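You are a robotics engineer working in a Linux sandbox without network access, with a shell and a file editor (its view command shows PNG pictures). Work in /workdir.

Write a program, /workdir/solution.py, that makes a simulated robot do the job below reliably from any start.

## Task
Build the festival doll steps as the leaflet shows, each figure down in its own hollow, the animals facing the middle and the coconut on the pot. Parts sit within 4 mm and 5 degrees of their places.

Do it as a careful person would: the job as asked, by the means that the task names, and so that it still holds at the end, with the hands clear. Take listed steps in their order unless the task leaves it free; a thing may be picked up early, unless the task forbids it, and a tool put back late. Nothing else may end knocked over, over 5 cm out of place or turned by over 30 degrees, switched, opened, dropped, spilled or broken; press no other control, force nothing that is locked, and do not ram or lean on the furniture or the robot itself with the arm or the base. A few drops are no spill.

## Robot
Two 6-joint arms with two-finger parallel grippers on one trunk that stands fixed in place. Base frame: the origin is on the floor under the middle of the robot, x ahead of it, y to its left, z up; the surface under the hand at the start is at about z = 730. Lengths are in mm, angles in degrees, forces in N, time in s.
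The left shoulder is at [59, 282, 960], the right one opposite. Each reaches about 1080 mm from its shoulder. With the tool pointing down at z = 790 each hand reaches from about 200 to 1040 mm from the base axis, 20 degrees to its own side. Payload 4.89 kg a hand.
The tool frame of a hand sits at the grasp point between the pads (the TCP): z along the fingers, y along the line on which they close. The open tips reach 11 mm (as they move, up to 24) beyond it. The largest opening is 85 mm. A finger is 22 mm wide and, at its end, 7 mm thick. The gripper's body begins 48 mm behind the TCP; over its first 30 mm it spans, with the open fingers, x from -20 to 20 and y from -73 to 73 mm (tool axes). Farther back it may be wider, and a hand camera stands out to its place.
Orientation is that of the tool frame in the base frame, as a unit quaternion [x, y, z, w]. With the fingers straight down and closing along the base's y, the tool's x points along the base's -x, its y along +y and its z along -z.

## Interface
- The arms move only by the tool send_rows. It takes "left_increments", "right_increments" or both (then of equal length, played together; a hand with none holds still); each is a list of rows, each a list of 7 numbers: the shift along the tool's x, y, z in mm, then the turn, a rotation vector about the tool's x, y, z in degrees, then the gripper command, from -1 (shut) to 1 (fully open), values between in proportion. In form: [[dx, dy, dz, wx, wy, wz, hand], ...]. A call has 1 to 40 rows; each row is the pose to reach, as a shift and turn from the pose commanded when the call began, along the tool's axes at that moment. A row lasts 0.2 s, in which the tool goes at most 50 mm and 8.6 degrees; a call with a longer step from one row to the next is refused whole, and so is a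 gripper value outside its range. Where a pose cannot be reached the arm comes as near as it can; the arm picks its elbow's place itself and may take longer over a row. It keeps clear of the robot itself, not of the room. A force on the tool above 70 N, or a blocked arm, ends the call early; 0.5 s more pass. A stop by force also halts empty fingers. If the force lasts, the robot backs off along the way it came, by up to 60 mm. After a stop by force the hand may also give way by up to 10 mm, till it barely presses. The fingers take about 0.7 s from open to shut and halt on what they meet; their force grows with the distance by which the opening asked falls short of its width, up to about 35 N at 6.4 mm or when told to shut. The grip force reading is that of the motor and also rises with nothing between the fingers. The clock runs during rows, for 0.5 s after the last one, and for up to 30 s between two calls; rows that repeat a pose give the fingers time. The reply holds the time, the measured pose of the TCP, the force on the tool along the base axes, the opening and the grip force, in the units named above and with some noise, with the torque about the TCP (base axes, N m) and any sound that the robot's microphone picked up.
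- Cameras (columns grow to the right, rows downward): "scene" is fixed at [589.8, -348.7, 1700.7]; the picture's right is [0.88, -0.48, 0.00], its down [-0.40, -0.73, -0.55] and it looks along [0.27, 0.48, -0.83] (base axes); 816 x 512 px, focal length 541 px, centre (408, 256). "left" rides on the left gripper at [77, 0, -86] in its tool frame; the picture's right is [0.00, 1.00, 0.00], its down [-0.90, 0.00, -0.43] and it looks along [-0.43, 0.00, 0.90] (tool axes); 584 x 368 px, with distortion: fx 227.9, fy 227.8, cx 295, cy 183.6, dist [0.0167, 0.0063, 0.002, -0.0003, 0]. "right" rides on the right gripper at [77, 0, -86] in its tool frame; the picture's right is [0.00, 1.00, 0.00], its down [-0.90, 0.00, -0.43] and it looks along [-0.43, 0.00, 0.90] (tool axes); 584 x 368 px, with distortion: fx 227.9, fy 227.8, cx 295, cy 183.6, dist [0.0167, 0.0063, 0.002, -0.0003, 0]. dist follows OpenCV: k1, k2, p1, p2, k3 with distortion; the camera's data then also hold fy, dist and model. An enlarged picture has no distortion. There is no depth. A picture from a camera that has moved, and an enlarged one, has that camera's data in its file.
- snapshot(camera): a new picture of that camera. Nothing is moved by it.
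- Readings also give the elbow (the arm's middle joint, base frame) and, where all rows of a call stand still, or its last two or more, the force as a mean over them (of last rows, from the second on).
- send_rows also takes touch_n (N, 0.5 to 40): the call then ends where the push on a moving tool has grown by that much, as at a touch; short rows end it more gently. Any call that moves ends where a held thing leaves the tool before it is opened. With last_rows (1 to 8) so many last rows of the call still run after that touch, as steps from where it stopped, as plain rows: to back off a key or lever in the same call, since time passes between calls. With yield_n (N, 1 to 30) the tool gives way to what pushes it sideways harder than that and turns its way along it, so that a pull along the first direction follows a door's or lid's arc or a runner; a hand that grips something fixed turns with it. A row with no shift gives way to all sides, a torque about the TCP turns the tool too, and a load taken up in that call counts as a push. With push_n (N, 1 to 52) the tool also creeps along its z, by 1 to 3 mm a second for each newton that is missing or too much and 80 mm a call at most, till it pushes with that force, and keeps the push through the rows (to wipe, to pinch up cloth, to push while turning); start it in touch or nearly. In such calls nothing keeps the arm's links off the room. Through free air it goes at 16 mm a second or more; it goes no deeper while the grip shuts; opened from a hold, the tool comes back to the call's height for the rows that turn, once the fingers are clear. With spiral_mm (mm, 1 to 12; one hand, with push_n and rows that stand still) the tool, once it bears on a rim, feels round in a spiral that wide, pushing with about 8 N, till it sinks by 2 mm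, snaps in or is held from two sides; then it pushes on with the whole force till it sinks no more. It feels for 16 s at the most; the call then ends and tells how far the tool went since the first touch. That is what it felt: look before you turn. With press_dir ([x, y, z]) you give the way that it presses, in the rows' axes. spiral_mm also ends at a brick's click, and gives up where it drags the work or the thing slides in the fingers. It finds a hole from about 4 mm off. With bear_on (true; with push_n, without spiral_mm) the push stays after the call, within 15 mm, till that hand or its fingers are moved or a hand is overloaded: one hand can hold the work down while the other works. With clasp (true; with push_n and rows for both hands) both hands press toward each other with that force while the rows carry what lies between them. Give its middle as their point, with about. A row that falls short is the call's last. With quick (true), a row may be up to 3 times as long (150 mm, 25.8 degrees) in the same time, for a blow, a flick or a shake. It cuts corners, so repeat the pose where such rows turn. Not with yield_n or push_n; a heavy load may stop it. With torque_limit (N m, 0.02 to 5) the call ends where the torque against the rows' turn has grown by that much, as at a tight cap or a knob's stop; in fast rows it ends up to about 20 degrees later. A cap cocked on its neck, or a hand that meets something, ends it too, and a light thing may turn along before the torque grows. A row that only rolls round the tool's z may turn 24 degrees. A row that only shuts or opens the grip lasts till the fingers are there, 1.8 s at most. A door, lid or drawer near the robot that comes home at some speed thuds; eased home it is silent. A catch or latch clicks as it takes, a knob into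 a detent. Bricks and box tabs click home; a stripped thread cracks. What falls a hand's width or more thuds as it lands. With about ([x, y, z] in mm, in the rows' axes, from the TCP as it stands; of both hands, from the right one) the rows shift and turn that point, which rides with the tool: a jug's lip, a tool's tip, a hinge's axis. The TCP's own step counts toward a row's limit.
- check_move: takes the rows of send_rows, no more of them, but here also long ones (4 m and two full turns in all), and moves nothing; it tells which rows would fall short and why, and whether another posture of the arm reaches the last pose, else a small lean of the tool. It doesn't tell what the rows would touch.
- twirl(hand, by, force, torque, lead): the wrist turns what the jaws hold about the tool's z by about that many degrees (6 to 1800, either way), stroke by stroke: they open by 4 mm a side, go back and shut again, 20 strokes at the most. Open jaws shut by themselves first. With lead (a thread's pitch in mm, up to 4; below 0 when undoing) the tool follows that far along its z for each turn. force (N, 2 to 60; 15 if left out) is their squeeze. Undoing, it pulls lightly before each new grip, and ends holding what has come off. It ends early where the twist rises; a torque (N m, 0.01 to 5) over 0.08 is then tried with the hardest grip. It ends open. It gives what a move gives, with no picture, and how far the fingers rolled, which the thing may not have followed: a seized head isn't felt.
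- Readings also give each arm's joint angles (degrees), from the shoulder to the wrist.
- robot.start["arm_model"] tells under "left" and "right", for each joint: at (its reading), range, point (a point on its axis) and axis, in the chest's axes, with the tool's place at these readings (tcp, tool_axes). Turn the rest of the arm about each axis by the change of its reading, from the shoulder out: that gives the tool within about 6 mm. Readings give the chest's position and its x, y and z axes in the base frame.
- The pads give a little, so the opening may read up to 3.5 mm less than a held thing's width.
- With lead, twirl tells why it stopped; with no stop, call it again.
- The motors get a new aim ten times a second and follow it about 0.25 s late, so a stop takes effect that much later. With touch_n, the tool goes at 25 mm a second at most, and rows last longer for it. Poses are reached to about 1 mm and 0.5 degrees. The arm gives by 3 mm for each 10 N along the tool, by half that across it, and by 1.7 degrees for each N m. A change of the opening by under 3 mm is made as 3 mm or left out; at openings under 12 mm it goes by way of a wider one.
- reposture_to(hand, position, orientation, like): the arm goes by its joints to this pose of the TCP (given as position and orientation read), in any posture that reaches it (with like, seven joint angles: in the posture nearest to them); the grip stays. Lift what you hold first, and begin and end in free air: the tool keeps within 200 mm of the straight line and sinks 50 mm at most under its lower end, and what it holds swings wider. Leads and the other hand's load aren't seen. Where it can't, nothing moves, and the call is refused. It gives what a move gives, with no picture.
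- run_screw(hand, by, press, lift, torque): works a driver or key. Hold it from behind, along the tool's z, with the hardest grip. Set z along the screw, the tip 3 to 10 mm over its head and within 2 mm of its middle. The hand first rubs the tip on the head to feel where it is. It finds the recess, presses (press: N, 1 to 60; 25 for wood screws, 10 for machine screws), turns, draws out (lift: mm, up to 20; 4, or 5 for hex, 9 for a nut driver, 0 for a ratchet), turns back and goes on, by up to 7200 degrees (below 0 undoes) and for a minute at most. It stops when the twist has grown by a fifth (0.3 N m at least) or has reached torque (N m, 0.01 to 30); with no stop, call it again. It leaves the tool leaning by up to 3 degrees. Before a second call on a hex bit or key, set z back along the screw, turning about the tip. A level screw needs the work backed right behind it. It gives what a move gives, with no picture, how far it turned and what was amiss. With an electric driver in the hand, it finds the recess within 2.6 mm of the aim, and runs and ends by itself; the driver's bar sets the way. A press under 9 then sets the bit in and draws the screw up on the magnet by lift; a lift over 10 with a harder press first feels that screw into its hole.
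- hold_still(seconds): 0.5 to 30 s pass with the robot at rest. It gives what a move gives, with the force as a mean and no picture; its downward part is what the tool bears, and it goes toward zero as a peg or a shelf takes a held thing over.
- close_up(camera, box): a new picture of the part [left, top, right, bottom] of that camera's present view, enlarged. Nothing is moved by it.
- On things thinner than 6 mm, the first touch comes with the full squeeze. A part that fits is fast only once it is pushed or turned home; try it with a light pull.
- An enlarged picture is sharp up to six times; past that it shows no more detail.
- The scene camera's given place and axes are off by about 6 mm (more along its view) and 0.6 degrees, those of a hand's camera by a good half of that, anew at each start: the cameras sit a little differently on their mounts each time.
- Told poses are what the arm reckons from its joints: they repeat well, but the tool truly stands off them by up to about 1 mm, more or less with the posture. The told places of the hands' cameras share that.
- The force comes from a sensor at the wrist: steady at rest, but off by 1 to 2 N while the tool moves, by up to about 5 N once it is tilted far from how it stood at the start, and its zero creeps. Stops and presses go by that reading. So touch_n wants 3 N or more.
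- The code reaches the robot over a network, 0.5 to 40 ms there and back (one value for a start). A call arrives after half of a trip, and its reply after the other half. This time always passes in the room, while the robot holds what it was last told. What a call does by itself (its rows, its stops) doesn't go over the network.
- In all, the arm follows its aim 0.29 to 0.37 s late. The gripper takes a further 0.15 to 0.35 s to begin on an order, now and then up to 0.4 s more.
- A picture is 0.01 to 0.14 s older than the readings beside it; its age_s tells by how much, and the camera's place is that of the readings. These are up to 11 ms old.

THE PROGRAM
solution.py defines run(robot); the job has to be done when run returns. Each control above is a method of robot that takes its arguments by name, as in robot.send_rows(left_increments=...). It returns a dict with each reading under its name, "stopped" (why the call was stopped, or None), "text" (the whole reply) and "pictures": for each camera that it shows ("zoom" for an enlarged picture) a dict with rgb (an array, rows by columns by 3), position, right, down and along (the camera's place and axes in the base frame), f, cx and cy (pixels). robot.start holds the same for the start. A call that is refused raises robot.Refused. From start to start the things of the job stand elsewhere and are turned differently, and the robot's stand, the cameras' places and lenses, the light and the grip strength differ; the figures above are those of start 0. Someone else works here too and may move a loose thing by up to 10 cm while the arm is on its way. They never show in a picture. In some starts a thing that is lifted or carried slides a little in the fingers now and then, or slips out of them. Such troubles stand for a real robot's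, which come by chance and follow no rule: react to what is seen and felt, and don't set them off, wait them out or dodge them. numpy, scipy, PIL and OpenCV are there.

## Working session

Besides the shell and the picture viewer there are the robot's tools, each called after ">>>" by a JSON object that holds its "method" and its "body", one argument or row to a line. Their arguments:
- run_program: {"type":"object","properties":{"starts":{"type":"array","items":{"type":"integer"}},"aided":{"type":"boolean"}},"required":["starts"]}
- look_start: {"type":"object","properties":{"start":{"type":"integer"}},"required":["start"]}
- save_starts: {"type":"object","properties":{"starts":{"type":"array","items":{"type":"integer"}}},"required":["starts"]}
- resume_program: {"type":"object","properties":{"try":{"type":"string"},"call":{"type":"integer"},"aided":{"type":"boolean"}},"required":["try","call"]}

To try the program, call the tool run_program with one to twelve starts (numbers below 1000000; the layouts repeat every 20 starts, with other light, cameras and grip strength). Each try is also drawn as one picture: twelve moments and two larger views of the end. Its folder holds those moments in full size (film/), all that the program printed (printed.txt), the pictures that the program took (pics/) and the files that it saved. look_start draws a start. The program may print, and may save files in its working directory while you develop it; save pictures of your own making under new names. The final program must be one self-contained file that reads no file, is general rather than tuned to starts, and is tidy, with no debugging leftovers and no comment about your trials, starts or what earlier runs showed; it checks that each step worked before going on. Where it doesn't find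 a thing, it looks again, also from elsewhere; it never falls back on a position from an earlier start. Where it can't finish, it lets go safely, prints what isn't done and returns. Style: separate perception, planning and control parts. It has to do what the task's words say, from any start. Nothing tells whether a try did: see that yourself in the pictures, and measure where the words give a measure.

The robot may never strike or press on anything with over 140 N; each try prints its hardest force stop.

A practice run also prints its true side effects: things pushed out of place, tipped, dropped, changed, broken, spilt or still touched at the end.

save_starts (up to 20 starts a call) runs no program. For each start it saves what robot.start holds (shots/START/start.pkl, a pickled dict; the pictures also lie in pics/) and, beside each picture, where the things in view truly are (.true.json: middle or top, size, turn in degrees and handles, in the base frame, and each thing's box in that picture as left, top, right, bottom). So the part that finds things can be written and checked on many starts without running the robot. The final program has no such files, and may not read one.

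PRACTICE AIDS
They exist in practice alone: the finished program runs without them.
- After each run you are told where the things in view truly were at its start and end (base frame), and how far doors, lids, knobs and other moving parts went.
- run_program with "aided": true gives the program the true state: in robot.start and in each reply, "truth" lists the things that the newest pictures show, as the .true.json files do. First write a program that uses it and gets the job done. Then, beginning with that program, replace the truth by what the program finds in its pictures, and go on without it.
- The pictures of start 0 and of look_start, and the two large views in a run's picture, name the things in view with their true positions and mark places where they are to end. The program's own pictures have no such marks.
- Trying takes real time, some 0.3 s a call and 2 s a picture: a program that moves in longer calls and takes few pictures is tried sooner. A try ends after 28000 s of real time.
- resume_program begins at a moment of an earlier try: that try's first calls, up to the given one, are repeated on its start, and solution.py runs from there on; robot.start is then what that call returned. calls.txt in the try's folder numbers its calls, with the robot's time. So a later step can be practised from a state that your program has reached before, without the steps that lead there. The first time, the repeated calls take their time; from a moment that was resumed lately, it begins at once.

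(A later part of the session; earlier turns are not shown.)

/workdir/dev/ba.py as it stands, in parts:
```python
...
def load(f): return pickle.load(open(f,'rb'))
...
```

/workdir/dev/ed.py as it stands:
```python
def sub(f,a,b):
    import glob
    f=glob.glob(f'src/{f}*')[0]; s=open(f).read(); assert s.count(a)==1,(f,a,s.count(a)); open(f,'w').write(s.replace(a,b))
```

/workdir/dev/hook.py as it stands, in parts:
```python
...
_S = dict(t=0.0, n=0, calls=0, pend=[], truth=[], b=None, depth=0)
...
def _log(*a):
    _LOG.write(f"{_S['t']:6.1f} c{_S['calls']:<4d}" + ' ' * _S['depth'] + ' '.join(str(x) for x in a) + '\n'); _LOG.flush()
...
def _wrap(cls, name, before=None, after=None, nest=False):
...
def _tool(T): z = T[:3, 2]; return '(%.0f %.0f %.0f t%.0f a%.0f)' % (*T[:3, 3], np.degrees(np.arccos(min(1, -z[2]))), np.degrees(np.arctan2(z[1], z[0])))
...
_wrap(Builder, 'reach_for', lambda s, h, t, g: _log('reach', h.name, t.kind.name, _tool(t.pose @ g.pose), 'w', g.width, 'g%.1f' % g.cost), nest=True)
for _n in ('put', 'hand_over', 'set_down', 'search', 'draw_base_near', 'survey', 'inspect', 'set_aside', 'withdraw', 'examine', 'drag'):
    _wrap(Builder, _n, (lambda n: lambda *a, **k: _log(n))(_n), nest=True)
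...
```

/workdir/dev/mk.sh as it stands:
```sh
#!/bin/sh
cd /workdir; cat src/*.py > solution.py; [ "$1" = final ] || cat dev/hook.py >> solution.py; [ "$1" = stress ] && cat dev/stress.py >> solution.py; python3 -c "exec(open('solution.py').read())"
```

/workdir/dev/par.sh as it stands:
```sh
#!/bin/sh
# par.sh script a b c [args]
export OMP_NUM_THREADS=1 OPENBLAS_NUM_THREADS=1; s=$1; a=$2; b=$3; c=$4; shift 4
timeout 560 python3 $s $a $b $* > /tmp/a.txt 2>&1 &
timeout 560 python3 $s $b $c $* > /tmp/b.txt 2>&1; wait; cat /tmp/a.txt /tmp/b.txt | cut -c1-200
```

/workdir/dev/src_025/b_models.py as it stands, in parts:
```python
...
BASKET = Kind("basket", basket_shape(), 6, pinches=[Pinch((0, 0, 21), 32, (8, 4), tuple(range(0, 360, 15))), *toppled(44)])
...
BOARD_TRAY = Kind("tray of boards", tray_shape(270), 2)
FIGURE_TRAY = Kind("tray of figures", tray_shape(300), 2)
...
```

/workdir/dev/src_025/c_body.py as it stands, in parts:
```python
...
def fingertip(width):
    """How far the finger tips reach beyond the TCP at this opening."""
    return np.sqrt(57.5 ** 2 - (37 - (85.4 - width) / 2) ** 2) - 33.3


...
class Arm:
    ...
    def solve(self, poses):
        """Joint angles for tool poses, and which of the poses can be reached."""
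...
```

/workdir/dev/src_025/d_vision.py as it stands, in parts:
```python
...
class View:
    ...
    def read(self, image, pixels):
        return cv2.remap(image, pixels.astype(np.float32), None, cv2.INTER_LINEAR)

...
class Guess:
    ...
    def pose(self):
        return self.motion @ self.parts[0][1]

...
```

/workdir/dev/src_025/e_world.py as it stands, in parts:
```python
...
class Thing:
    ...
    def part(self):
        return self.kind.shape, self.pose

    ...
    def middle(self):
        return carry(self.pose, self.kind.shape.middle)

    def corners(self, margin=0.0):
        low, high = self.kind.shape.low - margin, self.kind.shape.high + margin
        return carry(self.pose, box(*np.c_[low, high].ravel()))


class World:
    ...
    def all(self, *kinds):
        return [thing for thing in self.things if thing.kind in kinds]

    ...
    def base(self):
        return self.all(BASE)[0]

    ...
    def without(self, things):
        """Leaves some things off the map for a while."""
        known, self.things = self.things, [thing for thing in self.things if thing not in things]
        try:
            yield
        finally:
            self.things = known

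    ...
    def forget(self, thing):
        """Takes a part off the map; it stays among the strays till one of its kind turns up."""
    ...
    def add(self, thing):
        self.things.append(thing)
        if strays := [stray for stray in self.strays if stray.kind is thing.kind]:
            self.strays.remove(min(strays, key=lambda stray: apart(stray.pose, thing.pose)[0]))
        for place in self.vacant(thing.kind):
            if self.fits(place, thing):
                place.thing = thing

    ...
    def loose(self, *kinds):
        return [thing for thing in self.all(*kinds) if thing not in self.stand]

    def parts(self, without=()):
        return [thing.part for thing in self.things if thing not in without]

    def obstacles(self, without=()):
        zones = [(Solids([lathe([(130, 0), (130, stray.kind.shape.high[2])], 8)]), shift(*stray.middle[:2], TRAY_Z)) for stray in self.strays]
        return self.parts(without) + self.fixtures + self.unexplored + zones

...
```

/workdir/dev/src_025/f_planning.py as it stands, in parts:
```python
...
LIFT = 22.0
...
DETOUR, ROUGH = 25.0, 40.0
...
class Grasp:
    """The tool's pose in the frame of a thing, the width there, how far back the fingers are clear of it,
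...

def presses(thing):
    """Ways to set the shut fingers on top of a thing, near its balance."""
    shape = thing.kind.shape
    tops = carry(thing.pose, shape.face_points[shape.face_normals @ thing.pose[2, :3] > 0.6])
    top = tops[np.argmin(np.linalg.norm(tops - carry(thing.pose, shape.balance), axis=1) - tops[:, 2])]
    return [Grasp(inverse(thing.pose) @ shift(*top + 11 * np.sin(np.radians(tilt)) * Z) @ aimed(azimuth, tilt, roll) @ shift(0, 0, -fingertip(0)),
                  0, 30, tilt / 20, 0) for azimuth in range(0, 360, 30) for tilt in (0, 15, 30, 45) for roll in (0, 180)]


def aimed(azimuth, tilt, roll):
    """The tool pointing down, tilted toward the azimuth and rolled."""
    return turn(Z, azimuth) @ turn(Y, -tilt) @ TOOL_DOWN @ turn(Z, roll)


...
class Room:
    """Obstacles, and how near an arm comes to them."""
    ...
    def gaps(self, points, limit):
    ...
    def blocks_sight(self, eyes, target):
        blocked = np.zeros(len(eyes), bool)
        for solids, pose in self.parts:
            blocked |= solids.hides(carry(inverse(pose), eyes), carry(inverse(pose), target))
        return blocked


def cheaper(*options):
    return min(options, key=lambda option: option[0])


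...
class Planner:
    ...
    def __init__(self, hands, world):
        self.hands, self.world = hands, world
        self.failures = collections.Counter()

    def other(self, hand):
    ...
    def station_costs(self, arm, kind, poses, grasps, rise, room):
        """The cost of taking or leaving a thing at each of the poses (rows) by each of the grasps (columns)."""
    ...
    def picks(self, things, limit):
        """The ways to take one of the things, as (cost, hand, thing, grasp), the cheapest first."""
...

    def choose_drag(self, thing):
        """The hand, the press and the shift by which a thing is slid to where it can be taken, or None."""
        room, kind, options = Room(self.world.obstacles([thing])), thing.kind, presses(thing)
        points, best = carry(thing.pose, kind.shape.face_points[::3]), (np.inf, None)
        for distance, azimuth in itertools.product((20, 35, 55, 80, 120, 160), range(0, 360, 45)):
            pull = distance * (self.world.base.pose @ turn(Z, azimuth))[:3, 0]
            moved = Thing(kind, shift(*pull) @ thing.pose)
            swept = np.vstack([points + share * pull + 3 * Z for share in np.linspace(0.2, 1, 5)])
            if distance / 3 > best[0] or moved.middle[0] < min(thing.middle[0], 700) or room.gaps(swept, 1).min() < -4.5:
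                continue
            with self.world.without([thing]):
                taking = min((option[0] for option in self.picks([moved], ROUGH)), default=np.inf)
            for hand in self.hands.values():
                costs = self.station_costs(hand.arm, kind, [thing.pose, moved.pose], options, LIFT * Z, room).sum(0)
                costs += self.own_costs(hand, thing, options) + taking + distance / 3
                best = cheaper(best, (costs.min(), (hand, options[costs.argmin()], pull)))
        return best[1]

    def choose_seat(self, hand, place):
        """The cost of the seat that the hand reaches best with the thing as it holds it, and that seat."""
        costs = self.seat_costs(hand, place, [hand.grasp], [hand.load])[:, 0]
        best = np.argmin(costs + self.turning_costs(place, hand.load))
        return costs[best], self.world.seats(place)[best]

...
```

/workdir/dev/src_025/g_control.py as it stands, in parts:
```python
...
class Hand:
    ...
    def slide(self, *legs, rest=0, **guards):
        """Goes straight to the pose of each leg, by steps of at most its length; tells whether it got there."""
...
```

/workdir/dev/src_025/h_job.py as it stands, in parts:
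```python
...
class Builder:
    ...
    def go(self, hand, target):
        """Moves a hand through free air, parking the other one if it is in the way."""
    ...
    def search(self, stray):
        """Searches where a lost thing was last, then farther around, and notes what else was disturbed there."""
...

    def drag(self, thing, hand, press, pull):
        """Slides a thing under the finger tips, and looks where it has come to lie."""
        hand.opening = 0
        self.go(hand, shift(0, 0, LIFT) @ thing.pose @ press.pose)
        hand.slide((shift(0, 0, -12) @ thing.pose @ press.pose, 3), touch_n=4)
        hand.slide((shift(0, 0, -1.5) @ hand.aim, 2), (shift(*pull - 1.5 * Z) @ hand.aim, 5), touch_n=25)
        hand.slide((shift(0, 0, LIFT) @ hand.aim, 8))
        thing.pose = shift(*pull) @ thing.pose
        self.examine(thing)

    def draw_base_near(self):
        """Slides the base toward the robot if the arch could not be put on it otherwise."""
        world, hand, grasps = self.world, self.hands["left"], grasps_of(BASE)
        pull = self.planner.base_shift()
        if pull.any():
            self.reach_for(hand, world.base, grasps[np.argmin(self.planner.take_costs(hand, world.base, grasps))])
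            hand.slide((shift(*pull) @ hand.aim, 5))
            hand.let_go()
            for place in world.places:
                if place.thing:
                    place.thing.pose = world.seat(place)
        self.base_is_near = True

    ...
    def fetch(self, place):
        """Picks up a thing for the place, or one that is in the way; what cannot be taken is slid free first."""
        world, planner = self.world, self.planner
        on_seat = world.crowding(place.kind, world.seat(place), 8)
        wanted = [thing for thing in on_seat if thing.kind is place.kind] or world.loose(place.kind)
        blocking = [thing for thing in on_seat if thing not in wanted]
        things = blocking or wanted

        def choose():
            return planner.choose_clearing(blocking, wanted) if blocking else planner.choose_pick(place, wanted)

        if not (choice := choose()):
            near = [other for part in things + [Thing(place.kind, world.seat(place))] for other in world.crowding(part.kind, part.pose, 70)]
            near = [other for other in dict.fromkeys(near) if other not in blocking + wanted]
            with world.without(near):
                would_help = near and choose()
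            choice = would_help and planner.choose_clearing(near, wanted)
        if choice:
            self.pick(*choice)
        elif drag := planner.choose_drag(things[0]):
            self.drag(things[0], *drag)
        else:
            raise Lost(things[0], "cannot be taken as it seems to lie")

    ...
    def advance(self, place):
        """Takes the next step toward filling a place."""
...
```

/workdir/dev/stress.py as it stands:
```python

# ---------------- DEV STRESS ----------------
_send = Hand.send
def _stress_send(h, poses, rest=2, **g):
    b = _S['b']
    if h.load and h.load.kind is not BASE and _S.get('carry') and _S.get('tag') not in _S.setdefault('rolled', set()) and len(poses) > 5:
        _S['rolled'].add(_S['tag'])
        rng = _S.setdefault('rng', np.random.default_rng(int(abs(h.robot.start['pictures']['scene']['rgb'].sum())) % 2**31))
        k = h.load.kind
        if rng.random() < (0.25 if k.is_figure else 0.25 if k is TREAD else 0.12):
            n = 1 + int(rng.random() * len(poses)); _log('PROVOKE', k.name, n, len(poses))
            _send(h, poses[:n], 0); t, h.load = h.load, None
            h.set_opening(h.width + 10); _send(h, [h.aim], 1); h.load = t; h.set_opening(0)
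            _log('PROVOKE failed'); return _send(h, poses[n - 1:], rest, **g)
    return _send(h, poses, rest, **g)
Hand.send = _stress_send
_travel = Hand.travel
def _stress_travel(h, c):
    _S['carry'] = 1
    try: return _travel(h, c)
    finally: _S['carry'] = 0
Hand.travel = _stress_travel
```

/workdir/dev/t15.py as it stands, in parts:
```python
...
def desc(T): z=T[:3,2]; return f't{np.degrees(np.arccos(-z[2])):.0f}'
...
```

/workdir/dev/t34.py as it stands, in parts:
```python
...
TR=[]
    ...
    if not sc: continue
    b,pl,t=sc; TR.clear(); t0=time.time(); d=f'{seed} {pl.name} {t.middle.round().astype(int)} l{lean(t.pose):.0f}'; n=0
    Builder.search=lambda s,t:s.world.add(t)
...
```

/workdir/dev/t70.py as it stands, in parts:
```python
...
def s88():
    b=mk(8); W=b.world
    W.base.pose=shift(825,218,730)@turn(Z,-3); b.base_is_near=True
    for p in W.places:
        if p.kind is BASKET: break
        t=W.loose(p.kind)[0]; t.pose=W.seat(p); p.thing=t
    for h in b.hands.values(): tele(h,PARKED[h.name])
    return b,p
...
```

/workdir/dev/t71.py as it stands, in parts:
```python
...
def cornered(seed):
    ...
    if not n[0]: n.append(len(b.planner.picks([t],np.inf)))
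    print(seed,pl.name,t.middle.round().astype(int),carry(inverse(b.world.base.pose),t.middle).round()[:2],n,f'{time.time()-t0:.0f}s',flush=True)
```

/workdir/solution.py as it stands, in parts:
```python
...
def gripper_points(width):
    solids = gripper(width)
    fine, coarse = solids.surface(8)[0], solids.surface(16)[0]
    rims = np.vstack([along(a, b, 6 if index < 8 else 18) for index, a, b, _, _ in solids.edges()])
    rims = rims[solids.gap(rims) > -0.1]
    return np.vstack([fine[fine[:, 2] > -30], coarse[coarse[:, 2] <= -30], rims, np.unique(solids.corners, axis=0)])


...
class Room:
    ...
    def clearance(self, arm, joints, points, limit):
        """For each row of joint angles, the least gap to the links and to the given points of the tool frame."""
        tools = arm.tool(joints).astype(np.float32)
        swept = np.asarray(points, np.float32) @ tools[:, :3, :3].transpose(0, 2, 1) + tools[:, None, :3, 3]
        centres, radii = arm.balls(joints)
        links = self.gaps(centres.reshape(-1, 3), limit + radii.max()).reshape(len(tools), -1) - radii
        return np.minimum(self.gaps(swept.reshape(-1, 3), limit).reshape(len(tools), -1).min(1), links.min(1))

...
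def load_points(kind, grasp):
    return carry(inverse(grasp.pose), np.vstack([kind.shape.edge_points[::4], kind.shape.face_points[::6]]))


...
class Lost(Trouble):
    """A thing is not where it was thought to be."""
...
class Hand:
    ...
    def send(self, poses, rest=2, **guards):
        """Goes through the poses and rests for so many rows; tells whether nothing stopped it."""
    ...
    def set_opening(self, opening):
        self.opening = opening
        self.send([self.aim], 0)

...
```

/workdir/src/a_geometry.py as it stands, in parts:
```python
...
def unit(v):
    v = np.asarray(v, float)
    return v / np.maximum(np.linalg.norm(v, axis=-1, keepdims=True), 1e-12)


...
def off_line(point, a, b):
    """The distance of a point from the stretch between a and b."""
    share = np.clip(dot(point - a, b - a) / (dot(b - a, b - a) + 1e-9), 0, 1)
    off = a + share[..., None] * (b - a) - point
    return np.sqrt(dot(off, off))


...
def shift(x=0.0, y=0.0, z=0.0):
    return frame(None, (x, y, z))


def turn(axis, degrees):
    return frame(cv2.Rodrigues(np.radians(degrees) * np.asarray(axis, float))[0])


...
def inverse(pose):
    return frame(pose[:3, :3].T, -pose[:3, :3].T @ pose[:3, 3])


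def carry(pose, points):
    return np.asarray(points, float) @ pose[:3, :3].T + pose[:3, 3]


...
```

```bash
cd /workdir && cat dev/ed.py && python3 - <<'E'
exec(open('dev/ed.py').read())
s=open('src/f_planning.py').read()
old=s[s.index('def presses(thing):'):s.index('def aimed(')]
sub('f',old,'''def strokes(thing, way):
    """Where the shut fingers may set in to slide a thing along a way: behind it, or else pressed on its top."""
    shape, found = thing.kind.shape, []
    points, balance = carry(thing.pose, shape.face_points), carry(thing.pose, shape.balance)
    tops = points[shape.face_normals @ thing.pose[2, :3] > 0.6]
    top = tops[np.argmin(np.linalg.norm(tops - balance, axis=1) - tops[:, 2])]
    for azimuth, tilt in itertools.product(range(0, 360, 30), (0, 15, 30, 45, 55)):
        shaft, corner = -60 * aimed(azimuth, tilt, 0)[:3, 2], 11 * np.sin(np.radians(tilt)) * Z
        starts = [(top + corner - 5 * Z, 20)]
        for share in (0.3, 0.6):
            tips = np.r_[balance[:2], points[:, 2].min() + share * np.ptp(points[:, 2])] + corner
            tips = tips - np.arange(0, shape.radius + 80, 2)[:, None] * way
            touching = off_line(points[::5, None], tips, tips + shaft).min(0) < 13
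            starts.append((tips[np.flatnonzero(touching).max(initial=0)], 10 * share))
        found += [Grasp(inverse(thing.pose) @ shift(*tip) @ aimed(azimuth, tilt, roll) @ shift(0, 0, -fingertip(0)), 0, 40, cost + tilt / 20, 0)
                  for tip, cost in starts for roll in range(0, 360, 90)]
    return found


''')
old=s[s.index('    def choose_drag('):s.index('    def choose_seat(')]
sub('f',old,'''    def awkwardness(self, thing):
        """Grows as a thing lies far from the arms or close to other things."""
        reach = min(np.linalg.norm((thing.middle - hand.arm.shoulder)[:2]) for hand in self.hands.values())
        others = Room(self.world.parts(self.world.all(BOARD_TRAY, FIGURE_TRAY)))
        return max(reach - 800, 0) / 3 - others.gaps(carry(thing.pose, thing.kind.shape.corners), 70).min() / 2

    def shoves(self, thing, way):
        """The ways to slide a thing along a free line, as (cost, hand, stroke, shift)."""
        room, points = Room(self.world.obstacles()), carry(thing.pose, thing.kind.shape.face_points[::3]) + 2 * Z
        least_gap, options = min(room.gaps(points, 1).min() - 0.5, -3), None
        for before, distance in itertools.pairwise((0, 20, 35, 55, 80, 110, 140)):
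            steps = np.linspace(before, distance, 4)[:, None] * way
            if (thing.middle + steps[-1])[0] < min(thing.middle[0], 700) or room.gaps(np.vstack(points + steps[:, None]), 1).min() < least_gap:
                return
            if options is None:
                found = strokes(thing, way)
                options = {hand: [(stroke.cost, stroke) for stroke in found] for hand in self.hands.values()}
            for hand in [hand for hand in options if options[hand]]:
                earlier, found = zip(*options[hand])
                costs = self.station_costs(hand.arm, thing.kind, [shift(*step) @ thing.pose for step in steps[::3]], found, LIFT * Z, room)
                costs = np.maximum(earlier, costs.max(0) + [stroke.cost for stroke in found])
                options[hand] = [option for option in zip(costs, found) if np.isfinite(option[0])]
                if options[hand]:
                    cost, stroke = cheaper(*options[hand])
                    yield cost + distance / 10, hand, stroke, steps[-1]

    def choose_shove(self, thing):
        """The hand, the stroke and the shift by which a thing is slid to where it is easier to take, or None.
        A way that was tried from this very spot has not moved it."""
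        tried = [unit(pull) for middle, pull in self.shoved if np.linalg.norm(middle - thing.middle) < 12]
        options, best = [], (np.inf, None)
        with self.world.without([thing]):
            for azimuth in range(0, 360, 15):
                way = (self.world.base.pose @ turn(Z, azimuth))[:3, 0]
                if (tries := sum(way @ other > 0.9 for other in tried)) < 2:
                    options += [(cost + 60 * tries + self.awkwardness(moved), moved, (hand, stroke, pull))
                                for cost, hand, stroke, pull in self.shoves(thing, way) for moved in [Thing(thing.kind, shift(*pull) @ thing.pose)]]
            for cost, moved, shove in sorted(options, key=lambda option: option[0])[:30]:
                if cost < best[0]:
                    best = cheaper(best, (cost + 40 * (not self.picks([moved], ROUGH)), shove))
        return best[1]

''')
sub('f','''        self.failures = collections.Counter()
''','''        self.failures, self.shoved = collections.Counter(), []
''')
s=open('src/h_job.py').read()
old=s[s.index('    def drag('):s.index('    def draw_base_near(')]
sub('h',old,'''    def shove(self, thing, hand, stroke, pull):
        """Slides a thing with the shut fingers, and leaves it to be looked for where it has come to lie."""
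        self.planner.shoved.append((thing.middle, pull))
        hand.opening, start = 0, thing.pose @ stroke.pose
        self.go(hand, start @ shift(0, 0, -stroke.back))
        touched = not hand.slide((start @ shift(0, 0, -12), 5), (start, 2), touch_n=4)
        hand.slide((shift(*pull - 1.5 * touched * Z) @ hand.aim, 5), touch_n=15)
        hand.slide((shift(0, 0, LIFT) @ hand.aim, 8), rest=1)
        thing.pose = shift(*hand.pose[:2, 3] - start[:2, 3]) @ thing.pose
        self.search(thing)

''')
sub('h','''        elif drag := planner.choose_drag(things[0]):
            self.drag(things[0], *drag)
''','''        elif shove := planner.choose_shove(things[0]):
            self.shove(things[0], *shove)
''')
sub('h','''        thing.pose = shift(*hand.pose[:2, 3] - start[:2, 3]) @ thing.pose
        self.search(thing)
''','''        thing.pose = shift(*hand.pose[:2, 3] - start[:2, 3]) @ thing.pose
        self.world.forget(thing)
''')
E
sed -i "s/'examine', 'drag'/'examine'/" dev/hook.py && cat >> dev/hook.py <<'E'
_wrap(Builder, 'shove', lambda s, t, h, g, p: _log('shove', t.kind.name, t.middle.round(), h.name, _tool(t.pose @ g.pose), 'g%.1f' % g.cost, 'pull', p.round()), nest=True)
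E
cat > dev/t72.py <<'E'
exec(open('dev/t70.py').read().split("if __name__=='__main__':\n    b,pl=s88")[0])
b,pl=s88(); W=b.world; t=W.loose(BASKET)[0]; t.pose=np.load('dev/b88.npy')
for k in range(4):
    t0=time.time(); r=b.planner.choose_shove(t)
    if not r: print('none'); break
    h,g,pull=r; T=t.pose@g.pose; print(t.middle,h.name,carry(T,(0,0,fingertip(0))),T[:3,2],T[:3,1],g.cost,pull,time.time()-t0)
    b.planner.shoved.append((t.middle,pull))
E
python3 dev/t72.py
```

```text
def sub(f,a,b):
    import glob
    f=glob.glob(f'src/{f}*')[0]; s=open(f).read(); assert s.count(a)==1,(f,a,s.count(a)); open(f,'w').write(s.replace(a,b))
[953.21  82.22 747.25] right [917.38  89.99 758.89] [ 0.35  0.61 -0.71] [-0.87  0.5   0.  ] 8.25 [ 52.31 -17.     0.  ] 8.884572505950928
[953.21  82.22 747.25] right [984.98  88.   748.92] [ 0.35  0.61 -0.71] [-0.87  0.5   0.  ] 5.25 [-53.8  -11.44   0.  ] 5.176853895187378
[953.21  82.22 747.25] right [973.08 102.85 758.89] [ 0.35  0.61 -0.71] [-0.35 -0.61 -0.71] 8.25 [-14.86 -13.38   0.  ] 5.1020667552948
[953.21  82.22 747.25] right [920.43  74.28 748.92] [ 0.35  0.61 -0.71] [-0.87  0.5   0.  ] 5.25 [53.8  11.44  0.  ] 4.7180633544921875
```

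```bash
cd /workdir && cat > dev/t73.py <<'E'
exec(open('dev/t71.py').read().split("if __name__=='__main__':\n  for seed in range(int(sys.argv[1]),int(sys.argv[2])):\n    sc=cornered")[0])
HARD=[1,7,9,12,17,18,21,22,23,25,31,35,42,45,51,53,58,60,70,71,73,75,77,15,16,20,48,59]
_sh=Builder.shove
def shove(s,t,h,g,pull):
    T0=t.pose; h.want=0; TR.append(f'SHOVE{h.name[0]}{desc(t.pose@g.pose)}{"top" if g.cost>=20 else ""}({pull[0]:.0f},{pull[1]:.0f})'); _sh(s,t,h,g,pull)
    room=Room(s.world.parts()+s.world.fixtures); rng=np.random.default_rng(len(TR)); m=carry(T0,t.kind.shape.middle)
    for k in range(20):
        T=shift(*pull*rng.uniform(.7,.95))@shift(*m)@turn(Z,rng.uniform(-25,25)*(1-k/20))@shift(*-m)@T0
        if room.gaps(carry(T,t.kind.shape.face_points)+Z,2).min()>-.5: break
    t.pose=T
Builder.shove=shove
for seed in HARD[int(sys.argv[1]):int(sys.argv[2])]:
    b,pl,t=cornered(seed); TR.clear(); t0=time.time(); d=f'{seed} {pl.name} {t.middle.round().astype(int)}'; n=0
    Builder.search=lambda s,t:s.world.add(t)
    for i in range(20):
        if pl.thing or n>1: break
        try: b.advance(pl)
        except Trouble as e: TR.append('!'+str(e).replace('the ','')); n+=1
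    print('ok  ' if pl.thing else 'FAIL',d,' '.join(TR),f'{time.time()-t0:.0f}s',flush=True)
E
dev/par.sh dev/t73.py 0 14 28
```

```text
FAIL 1 drum [984 115 746] SHOVErt45(9,18) !drum cannot be taken as it seems to lie !drum cannot be taken as it seems to lie 33s
ok   7 pot [992  70 750] SHOVErt55top(2,-140) r:pott27/g44 HO l:pott55/g0 PUTt10 17s
FAIL 9 pot [1026   76  751] SHOVErt45(17,10) !pot cannot be taken as it seems to lie !pot cannot be taken as it seems to lie 33s
ok   12 coconut [946  86 748] l:bast0/g0 SD0 r:coct50/g15 HO l:coct22/g7 PUTt60 22s
ok   17 left lamp [971  93 744] SHOVErt55(-140,-5) l:lamt14/g20 HO r:lamt70/g1 PUTt30 26s
ok   18 drum [1027   64  753] SHOVErt45top(-36,-135) r:drut50/g14 SD91 l:drut41/g3 PUTt50 22s
ok   21 tower [960  87 741] SHOVElt45(-80,1) l:bast0/g0 SD0 r:towt42/g42 HO l:towt63/g2 PUTt50 28s
ok   22 pot [913  79 751] SHOVErt30(-140,0) l:pott13/g44 HO r:pott50/g3 PUTt50 19s
<string>:17: RuntimeWarning: invalid value encountered in arccos
ok   23 tower [884  86 741] SHOVErt30(-110,-4) SHOVErt30(-19,-6) SHOVElt15(-20,-1) SHOVEltnan(-34,8) l:towt13/g19 HO r:towt85/g1 PUTt30 60s
FAIL 25 basket [1012  118  746] !basket cannot be taken as it seems to lie !basket cannot be taken as it seems to lie 27s
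FAIL 31 right cow [984  65 741] SHOVErt45(20,0) SHOVErt45(19,-5) SHOVErt45(25,25) !cow cannot be taken as it seems to lie !cow cannot be taken as it seems to lie 65s
ok   35 tower [858 103 741] SHOVErt30(-78,-19) l:towt28/g23 HO r:towt63/g2 PUTt50 24s
ok   42 tower [848  65 741] SHOVElt30(-80,6) l:towt13/g20 HO r:towt85/g1 PUTt40 26s
FAIL 45 left lamp [978 102 744] SHOVErt45(10,17) SHOVErt55(10,17) !lamp cannot be taken as it seems to lie !lamp cannot be taken as it seems to lie 48s
FAIL 51 basket [1031   86  746] !basket cannot be taken as it seems to lie !basket cannot be taken as it seems to lie 33s
FAIL 53 basket [936 132 746] SHOVErt45(-1,20) !basket cannot be taken as it seems to lie !basket cannot be taken as it seems to lie 29s
FAIL 58 pot [993 132 751] !pot cannot be taken as it seems to lie !pot cannot be taken as it seems to lie 22s
FAIL 60 right lamp [1041   59  744] SHOVErt55(10,17) !lamp cannot be taken as it seems to lie !lamp cannot be taken as it seems to lie 33s
ok   70 right parrot [961 102 740] SHOVErt45top(-138,-24) l:part16/g20 SD103 l:part24/g10 PUTt80 38s
ok   71 coconut [927  77 748] l:bast0/g0 SD0 r:coct50/g15 HO l:coct39/g7 PUTt60 16s
ok   73 tower [931  82 741] SHOVErt45(-54,-11) SHOVErt30(-110,6) l:towt20/g20 HO r:towt94/g1 PUTt40 23s
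ok   75 basket [982  66 746] SHOVErt45(-110,0) l:bast27/g13 SD91 l:bast61/g2 PUTt30 19s
FAIL 77 right lamp [984 114 744] SHOVErt55(0,20) !lamp cannot be taken as it seems to lie !lamp cannot be taken as it seems to lie 21s
ok   15 tower [806  82 741] l:towt20/g46 HO r:towt63/g2 PUTt50 7s
ok   16 right parrot [973 104 742] l:part23/g45 HO r:part64/g5 UNREACH PUTt61 8s
ok   20 drum [922  71 746] r:drut26/g42 HO l:drut0/g0 PUTt0 8s
ok   48 right cow [968  81 751] r:cowt51/g45 HO l:cowt40/g3 PUTt40 8s
ok   59 left elephant [911  93 751] r:elet43/g48 HO l:elet52/g1 PUTt30 10s
```

```bash
cd /workdir && python3 - <<'E'
exec(open('dev/ed.py').read())
s=open('src/f_planning.py').read()
old=s[s.index('    def awkwardness('):s.index('    def shoves(')]
sub('f',old,'''    def awkwardness(self, thing):
        """Grows as a thing lies far from the arms, behind the stand or close to other things."""
        shoulders = np.array([hand.arm.shoulder for hand in self.hands.values()])
        behind = Room([part.part for part in self.world.stand]).blocks_sight(shoulders, thing.middle)
        reach = np.min(np.linalg.norm((shoulders - thing.middle)[:, :2], axis=1) + 200 * behind)
        others = Room(self.world.parts(self.world.all(BOARD_TRAY, FIGURE_TRAY)))
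        return max(reach - 800, 0) / 3 - others.gaps(carry(thing.pose, thing.kind.shape.corners), 70).min() / 2

''')
old=s[s.index('    def choose_shove('):s.index('    def choose_seat(')]
sub('f',old,'''    def choose_shove(self, thing):
        """The hand, the stroke and the shift by which a thing is slid to where it is easier to take, or None.
        A way that was tried from this very spot has not moved it."""
        tried = [unit(pull) for middle, pull in self.shoved if np.linalg.norm(middle - thing.middle) < 12]
        options, best = [], (np.inf, None)
        with self.world.without([thing]):
            for way in ((self.world.base.pose @ turn(Z, azimuth))[:3, 0] for azimuth in range(0, 360, 15)):
                tries = sum(way @ other > 0.9 for other in tried)
                for cost, hand, stroke, pull in self.shoves(thing, way) if tries < 2 else ():
                    moved = Thing(thing.kind, shift(*pull) @ thing.pose)
                    gain = self.awkwardness(thing) - self.awkwardness(moved)
                    options.append((cost + 60 * tries - gain, gain, moved, (hand, stroke, pull)))
            for cost, gain, moved, shove in sorted(options, key=lambda option: option[0])[:30]:
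                if cost < best[0] and ((free := self.picks([moved], ROUGH)) or gain > 0):
                    best = cheaper(best, (cost + 40 * (not free), shove))
        return best[1]

''')
E
python3 dev/t72.py; sed -i 's/^HARD=.*/HARD=[1,9,25,31,45,51,53,58,60,77,7,17,18,21,22,23,35,42,70,73,75]/' dev/t73.py; dev/par.sh dev/t73.py 0 10 21
```

```text
[953.21  82.22 747.25] right [917.38  89.99 758.89] [ 0.35  0.61 -0.71] [-0.87  0.5   0.  ] 8.25 [ 52.31 -17.     0.  ] 11.621018171310425
[953.21  82.22 747.25] right [922.87  67.39 748.92] [ 0.35  0.61 -0.71] [0.35 0.61 0.71] 5.25 [49.01 24.97  0.  ] 6.689533472061157
[953.21  82.22 747.25] right [984.98  88.   748.92] [ 0.35  0.61 -0.71] [-0.87  0.5   0.  ] 5.25 [-53.8  -11.44   0.  ] 5.990991115570068
[953.21  82.22 747.25] right [973.08 102.85 758.89] [ 0.35  0.61 -0.71] [-0.35 -0.61 -0.71] 8.25 [-14.86 -13.38   0.  ] 4.7484776973724365
FAIL 1 drum [984 115 746] SHOVErt45(13,15) !drum cannot be taken as it seems to lie !drum cannot be taken as it seems to lie 34s
FAIL 9 pot [1026   76  751] SHOVErt45(19,5) !pot cannot be taken as it seems to lie !pot cannot be taken as it seems to lie 41s
FAIL 25 basket [1012  118  746] !basket cannot be taken as it seems to lie !basket cannot be taken as it seems to lie 34s
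ok   31 right cow [984  65 741] SHOVErt45(30,-18) SHOVErt45top(-0,-140) r:cowt23/g20 HO l:cowt46/g4 PUTt10 31s
ok   45 left lamp [978 102 744] SHOVErt55top(28,-106) r:lamt36/g20 HO l:lamt45/g0 PUTt0 20s
FAIL 51 basket [1031   86  746] !basket cannot be taken as it seems to lie !basket cannot be taken as it seems to lie 28s
FAIL 53 basket [936 132 746] SHOVErt55(14,15) !basket cannot be taken as it seems to lie !basket cannot be taken as it seems to lie 36s
FAIL 58 pot [993 132 751] !pot cannot be taken as it seems to lie !pot cannot be taken as it seems to lie 18s
FAIL 60 right lamp [1041   59  744] SHOVErt55(14,14) !lamp cannot be taken as it seems to lie !lamp cannot be taken as it seems to lie 34s
FAIL 77 right lamp [984 114 744] SHOVErt55(20,0) !lamp cannot be taken as it seems to lie !lamp cannot be taken as it seems to lie 47s
ok   7 pot [992  70 750] SHOVErt55top(2,-140) r:pott27/g44 HO l:pott55/g0 PUTt10 19s
ok   17 left lamp [971  93 744] SHOVErt55(-140,-5) l:lamt14/g20 HO r:lamt70/g1 PUTt30 25s
ok   18 drum [1027   64  753] SHOVErt45top(-36,-135) r:drut50/g14 SD91 l:drut41/g3 PUTt50 22s
ok   21 tower [960  87 741] SHOVElt30top(-140,2) r:towt23/g44 HO l:towt57/g1 UNREACH PUTt40 19s
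ok   22 pot [913  79 751] SHOVErt30(-140,0) l:pott13/g44 HO r:pott50/g3 PUTt50 29s
FAIL 23 tower [884  86 741] SHOVErt30(-110,-4) SHOVErt30(-19,-6) !tower cannot be taken as it seems to lie !tower cannot be taken as it seems to lie 66s
ok   35 tower [858 103 741] SHOVErt30(-78,-19) l:towt28/g23 HO r:towt63/g2 PUTt50 24s
ok   42 tower [848  65 741] SHOVElt30(-80,6) l:towt13/g20 HO r:towt85/g1 PUTt40 28s
ok   70 right parrot [961 102 740] SHOVErt45top(-138,-24) l:part16/g20 SD103 l:part23/g10 PUTt80 35s
ok   73 tower [931  82 741] SHOVErt45(-54,-11) SHOVErt30(-110,6) l:towt20/g20 HO r:towt94/g1 PUTt40 32s
ok   75 basket [982  66 746] SHOVErt45(-110,0) l:bast27/g13 SD91 l:bast61/g2 PUTt30 40s
```

```bash
cd /workdir && python3 - <<'E'
exec(open('dev/ed.py').read())
sub('f','return max(reach - 800, 0) / 3 - others','return max(reach - 850, 0) / 1.5 - others')
sub('f','(0, 15, 30, 45, 55)):','(0, 15, 30, 45, 60, 75)):')
sub('f','or gain > 0):','or gain > -8):')
E
python3 dev/t72.py; dev/par.sh dev/t73.py 0 10 21
```

```text
[953.21  82.22 747.25] right [922.87  67.39 748.92] [ 0.35  0.61 -0.71] [0.35 0.61 0.71] 5.25 [49.01 24.97  0.  ] 13.691525936126709
[953.21  82.22 747.25] right [984.98  88.   748.92] [ 0.35  0.61 -0.71] [-0.87  0.5   0.  ] 5.25 [-53.8  -11.44   0.  ] 7.675000429153442
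[953.21  82.22 747.25] right [917.38  89.99 758.89] [ 0.35  0.61 -0.71] [-0.87  0.5   0.  ] 8.25 [ 52.31 -17.     0.  ] 8.291063785552979
[953.21  82.22 747.25] right [973.08 102.85 758.89] [ 0.35  0.61 -0.71] [-0.35 -0.61 -0.71] 8.25 [-14.86 -13.38   0.  ] 6.869388103485107
Still running in the background as job /tmp/bash_jobs.1000/5ec37ca9b714 (pid 10958).
```

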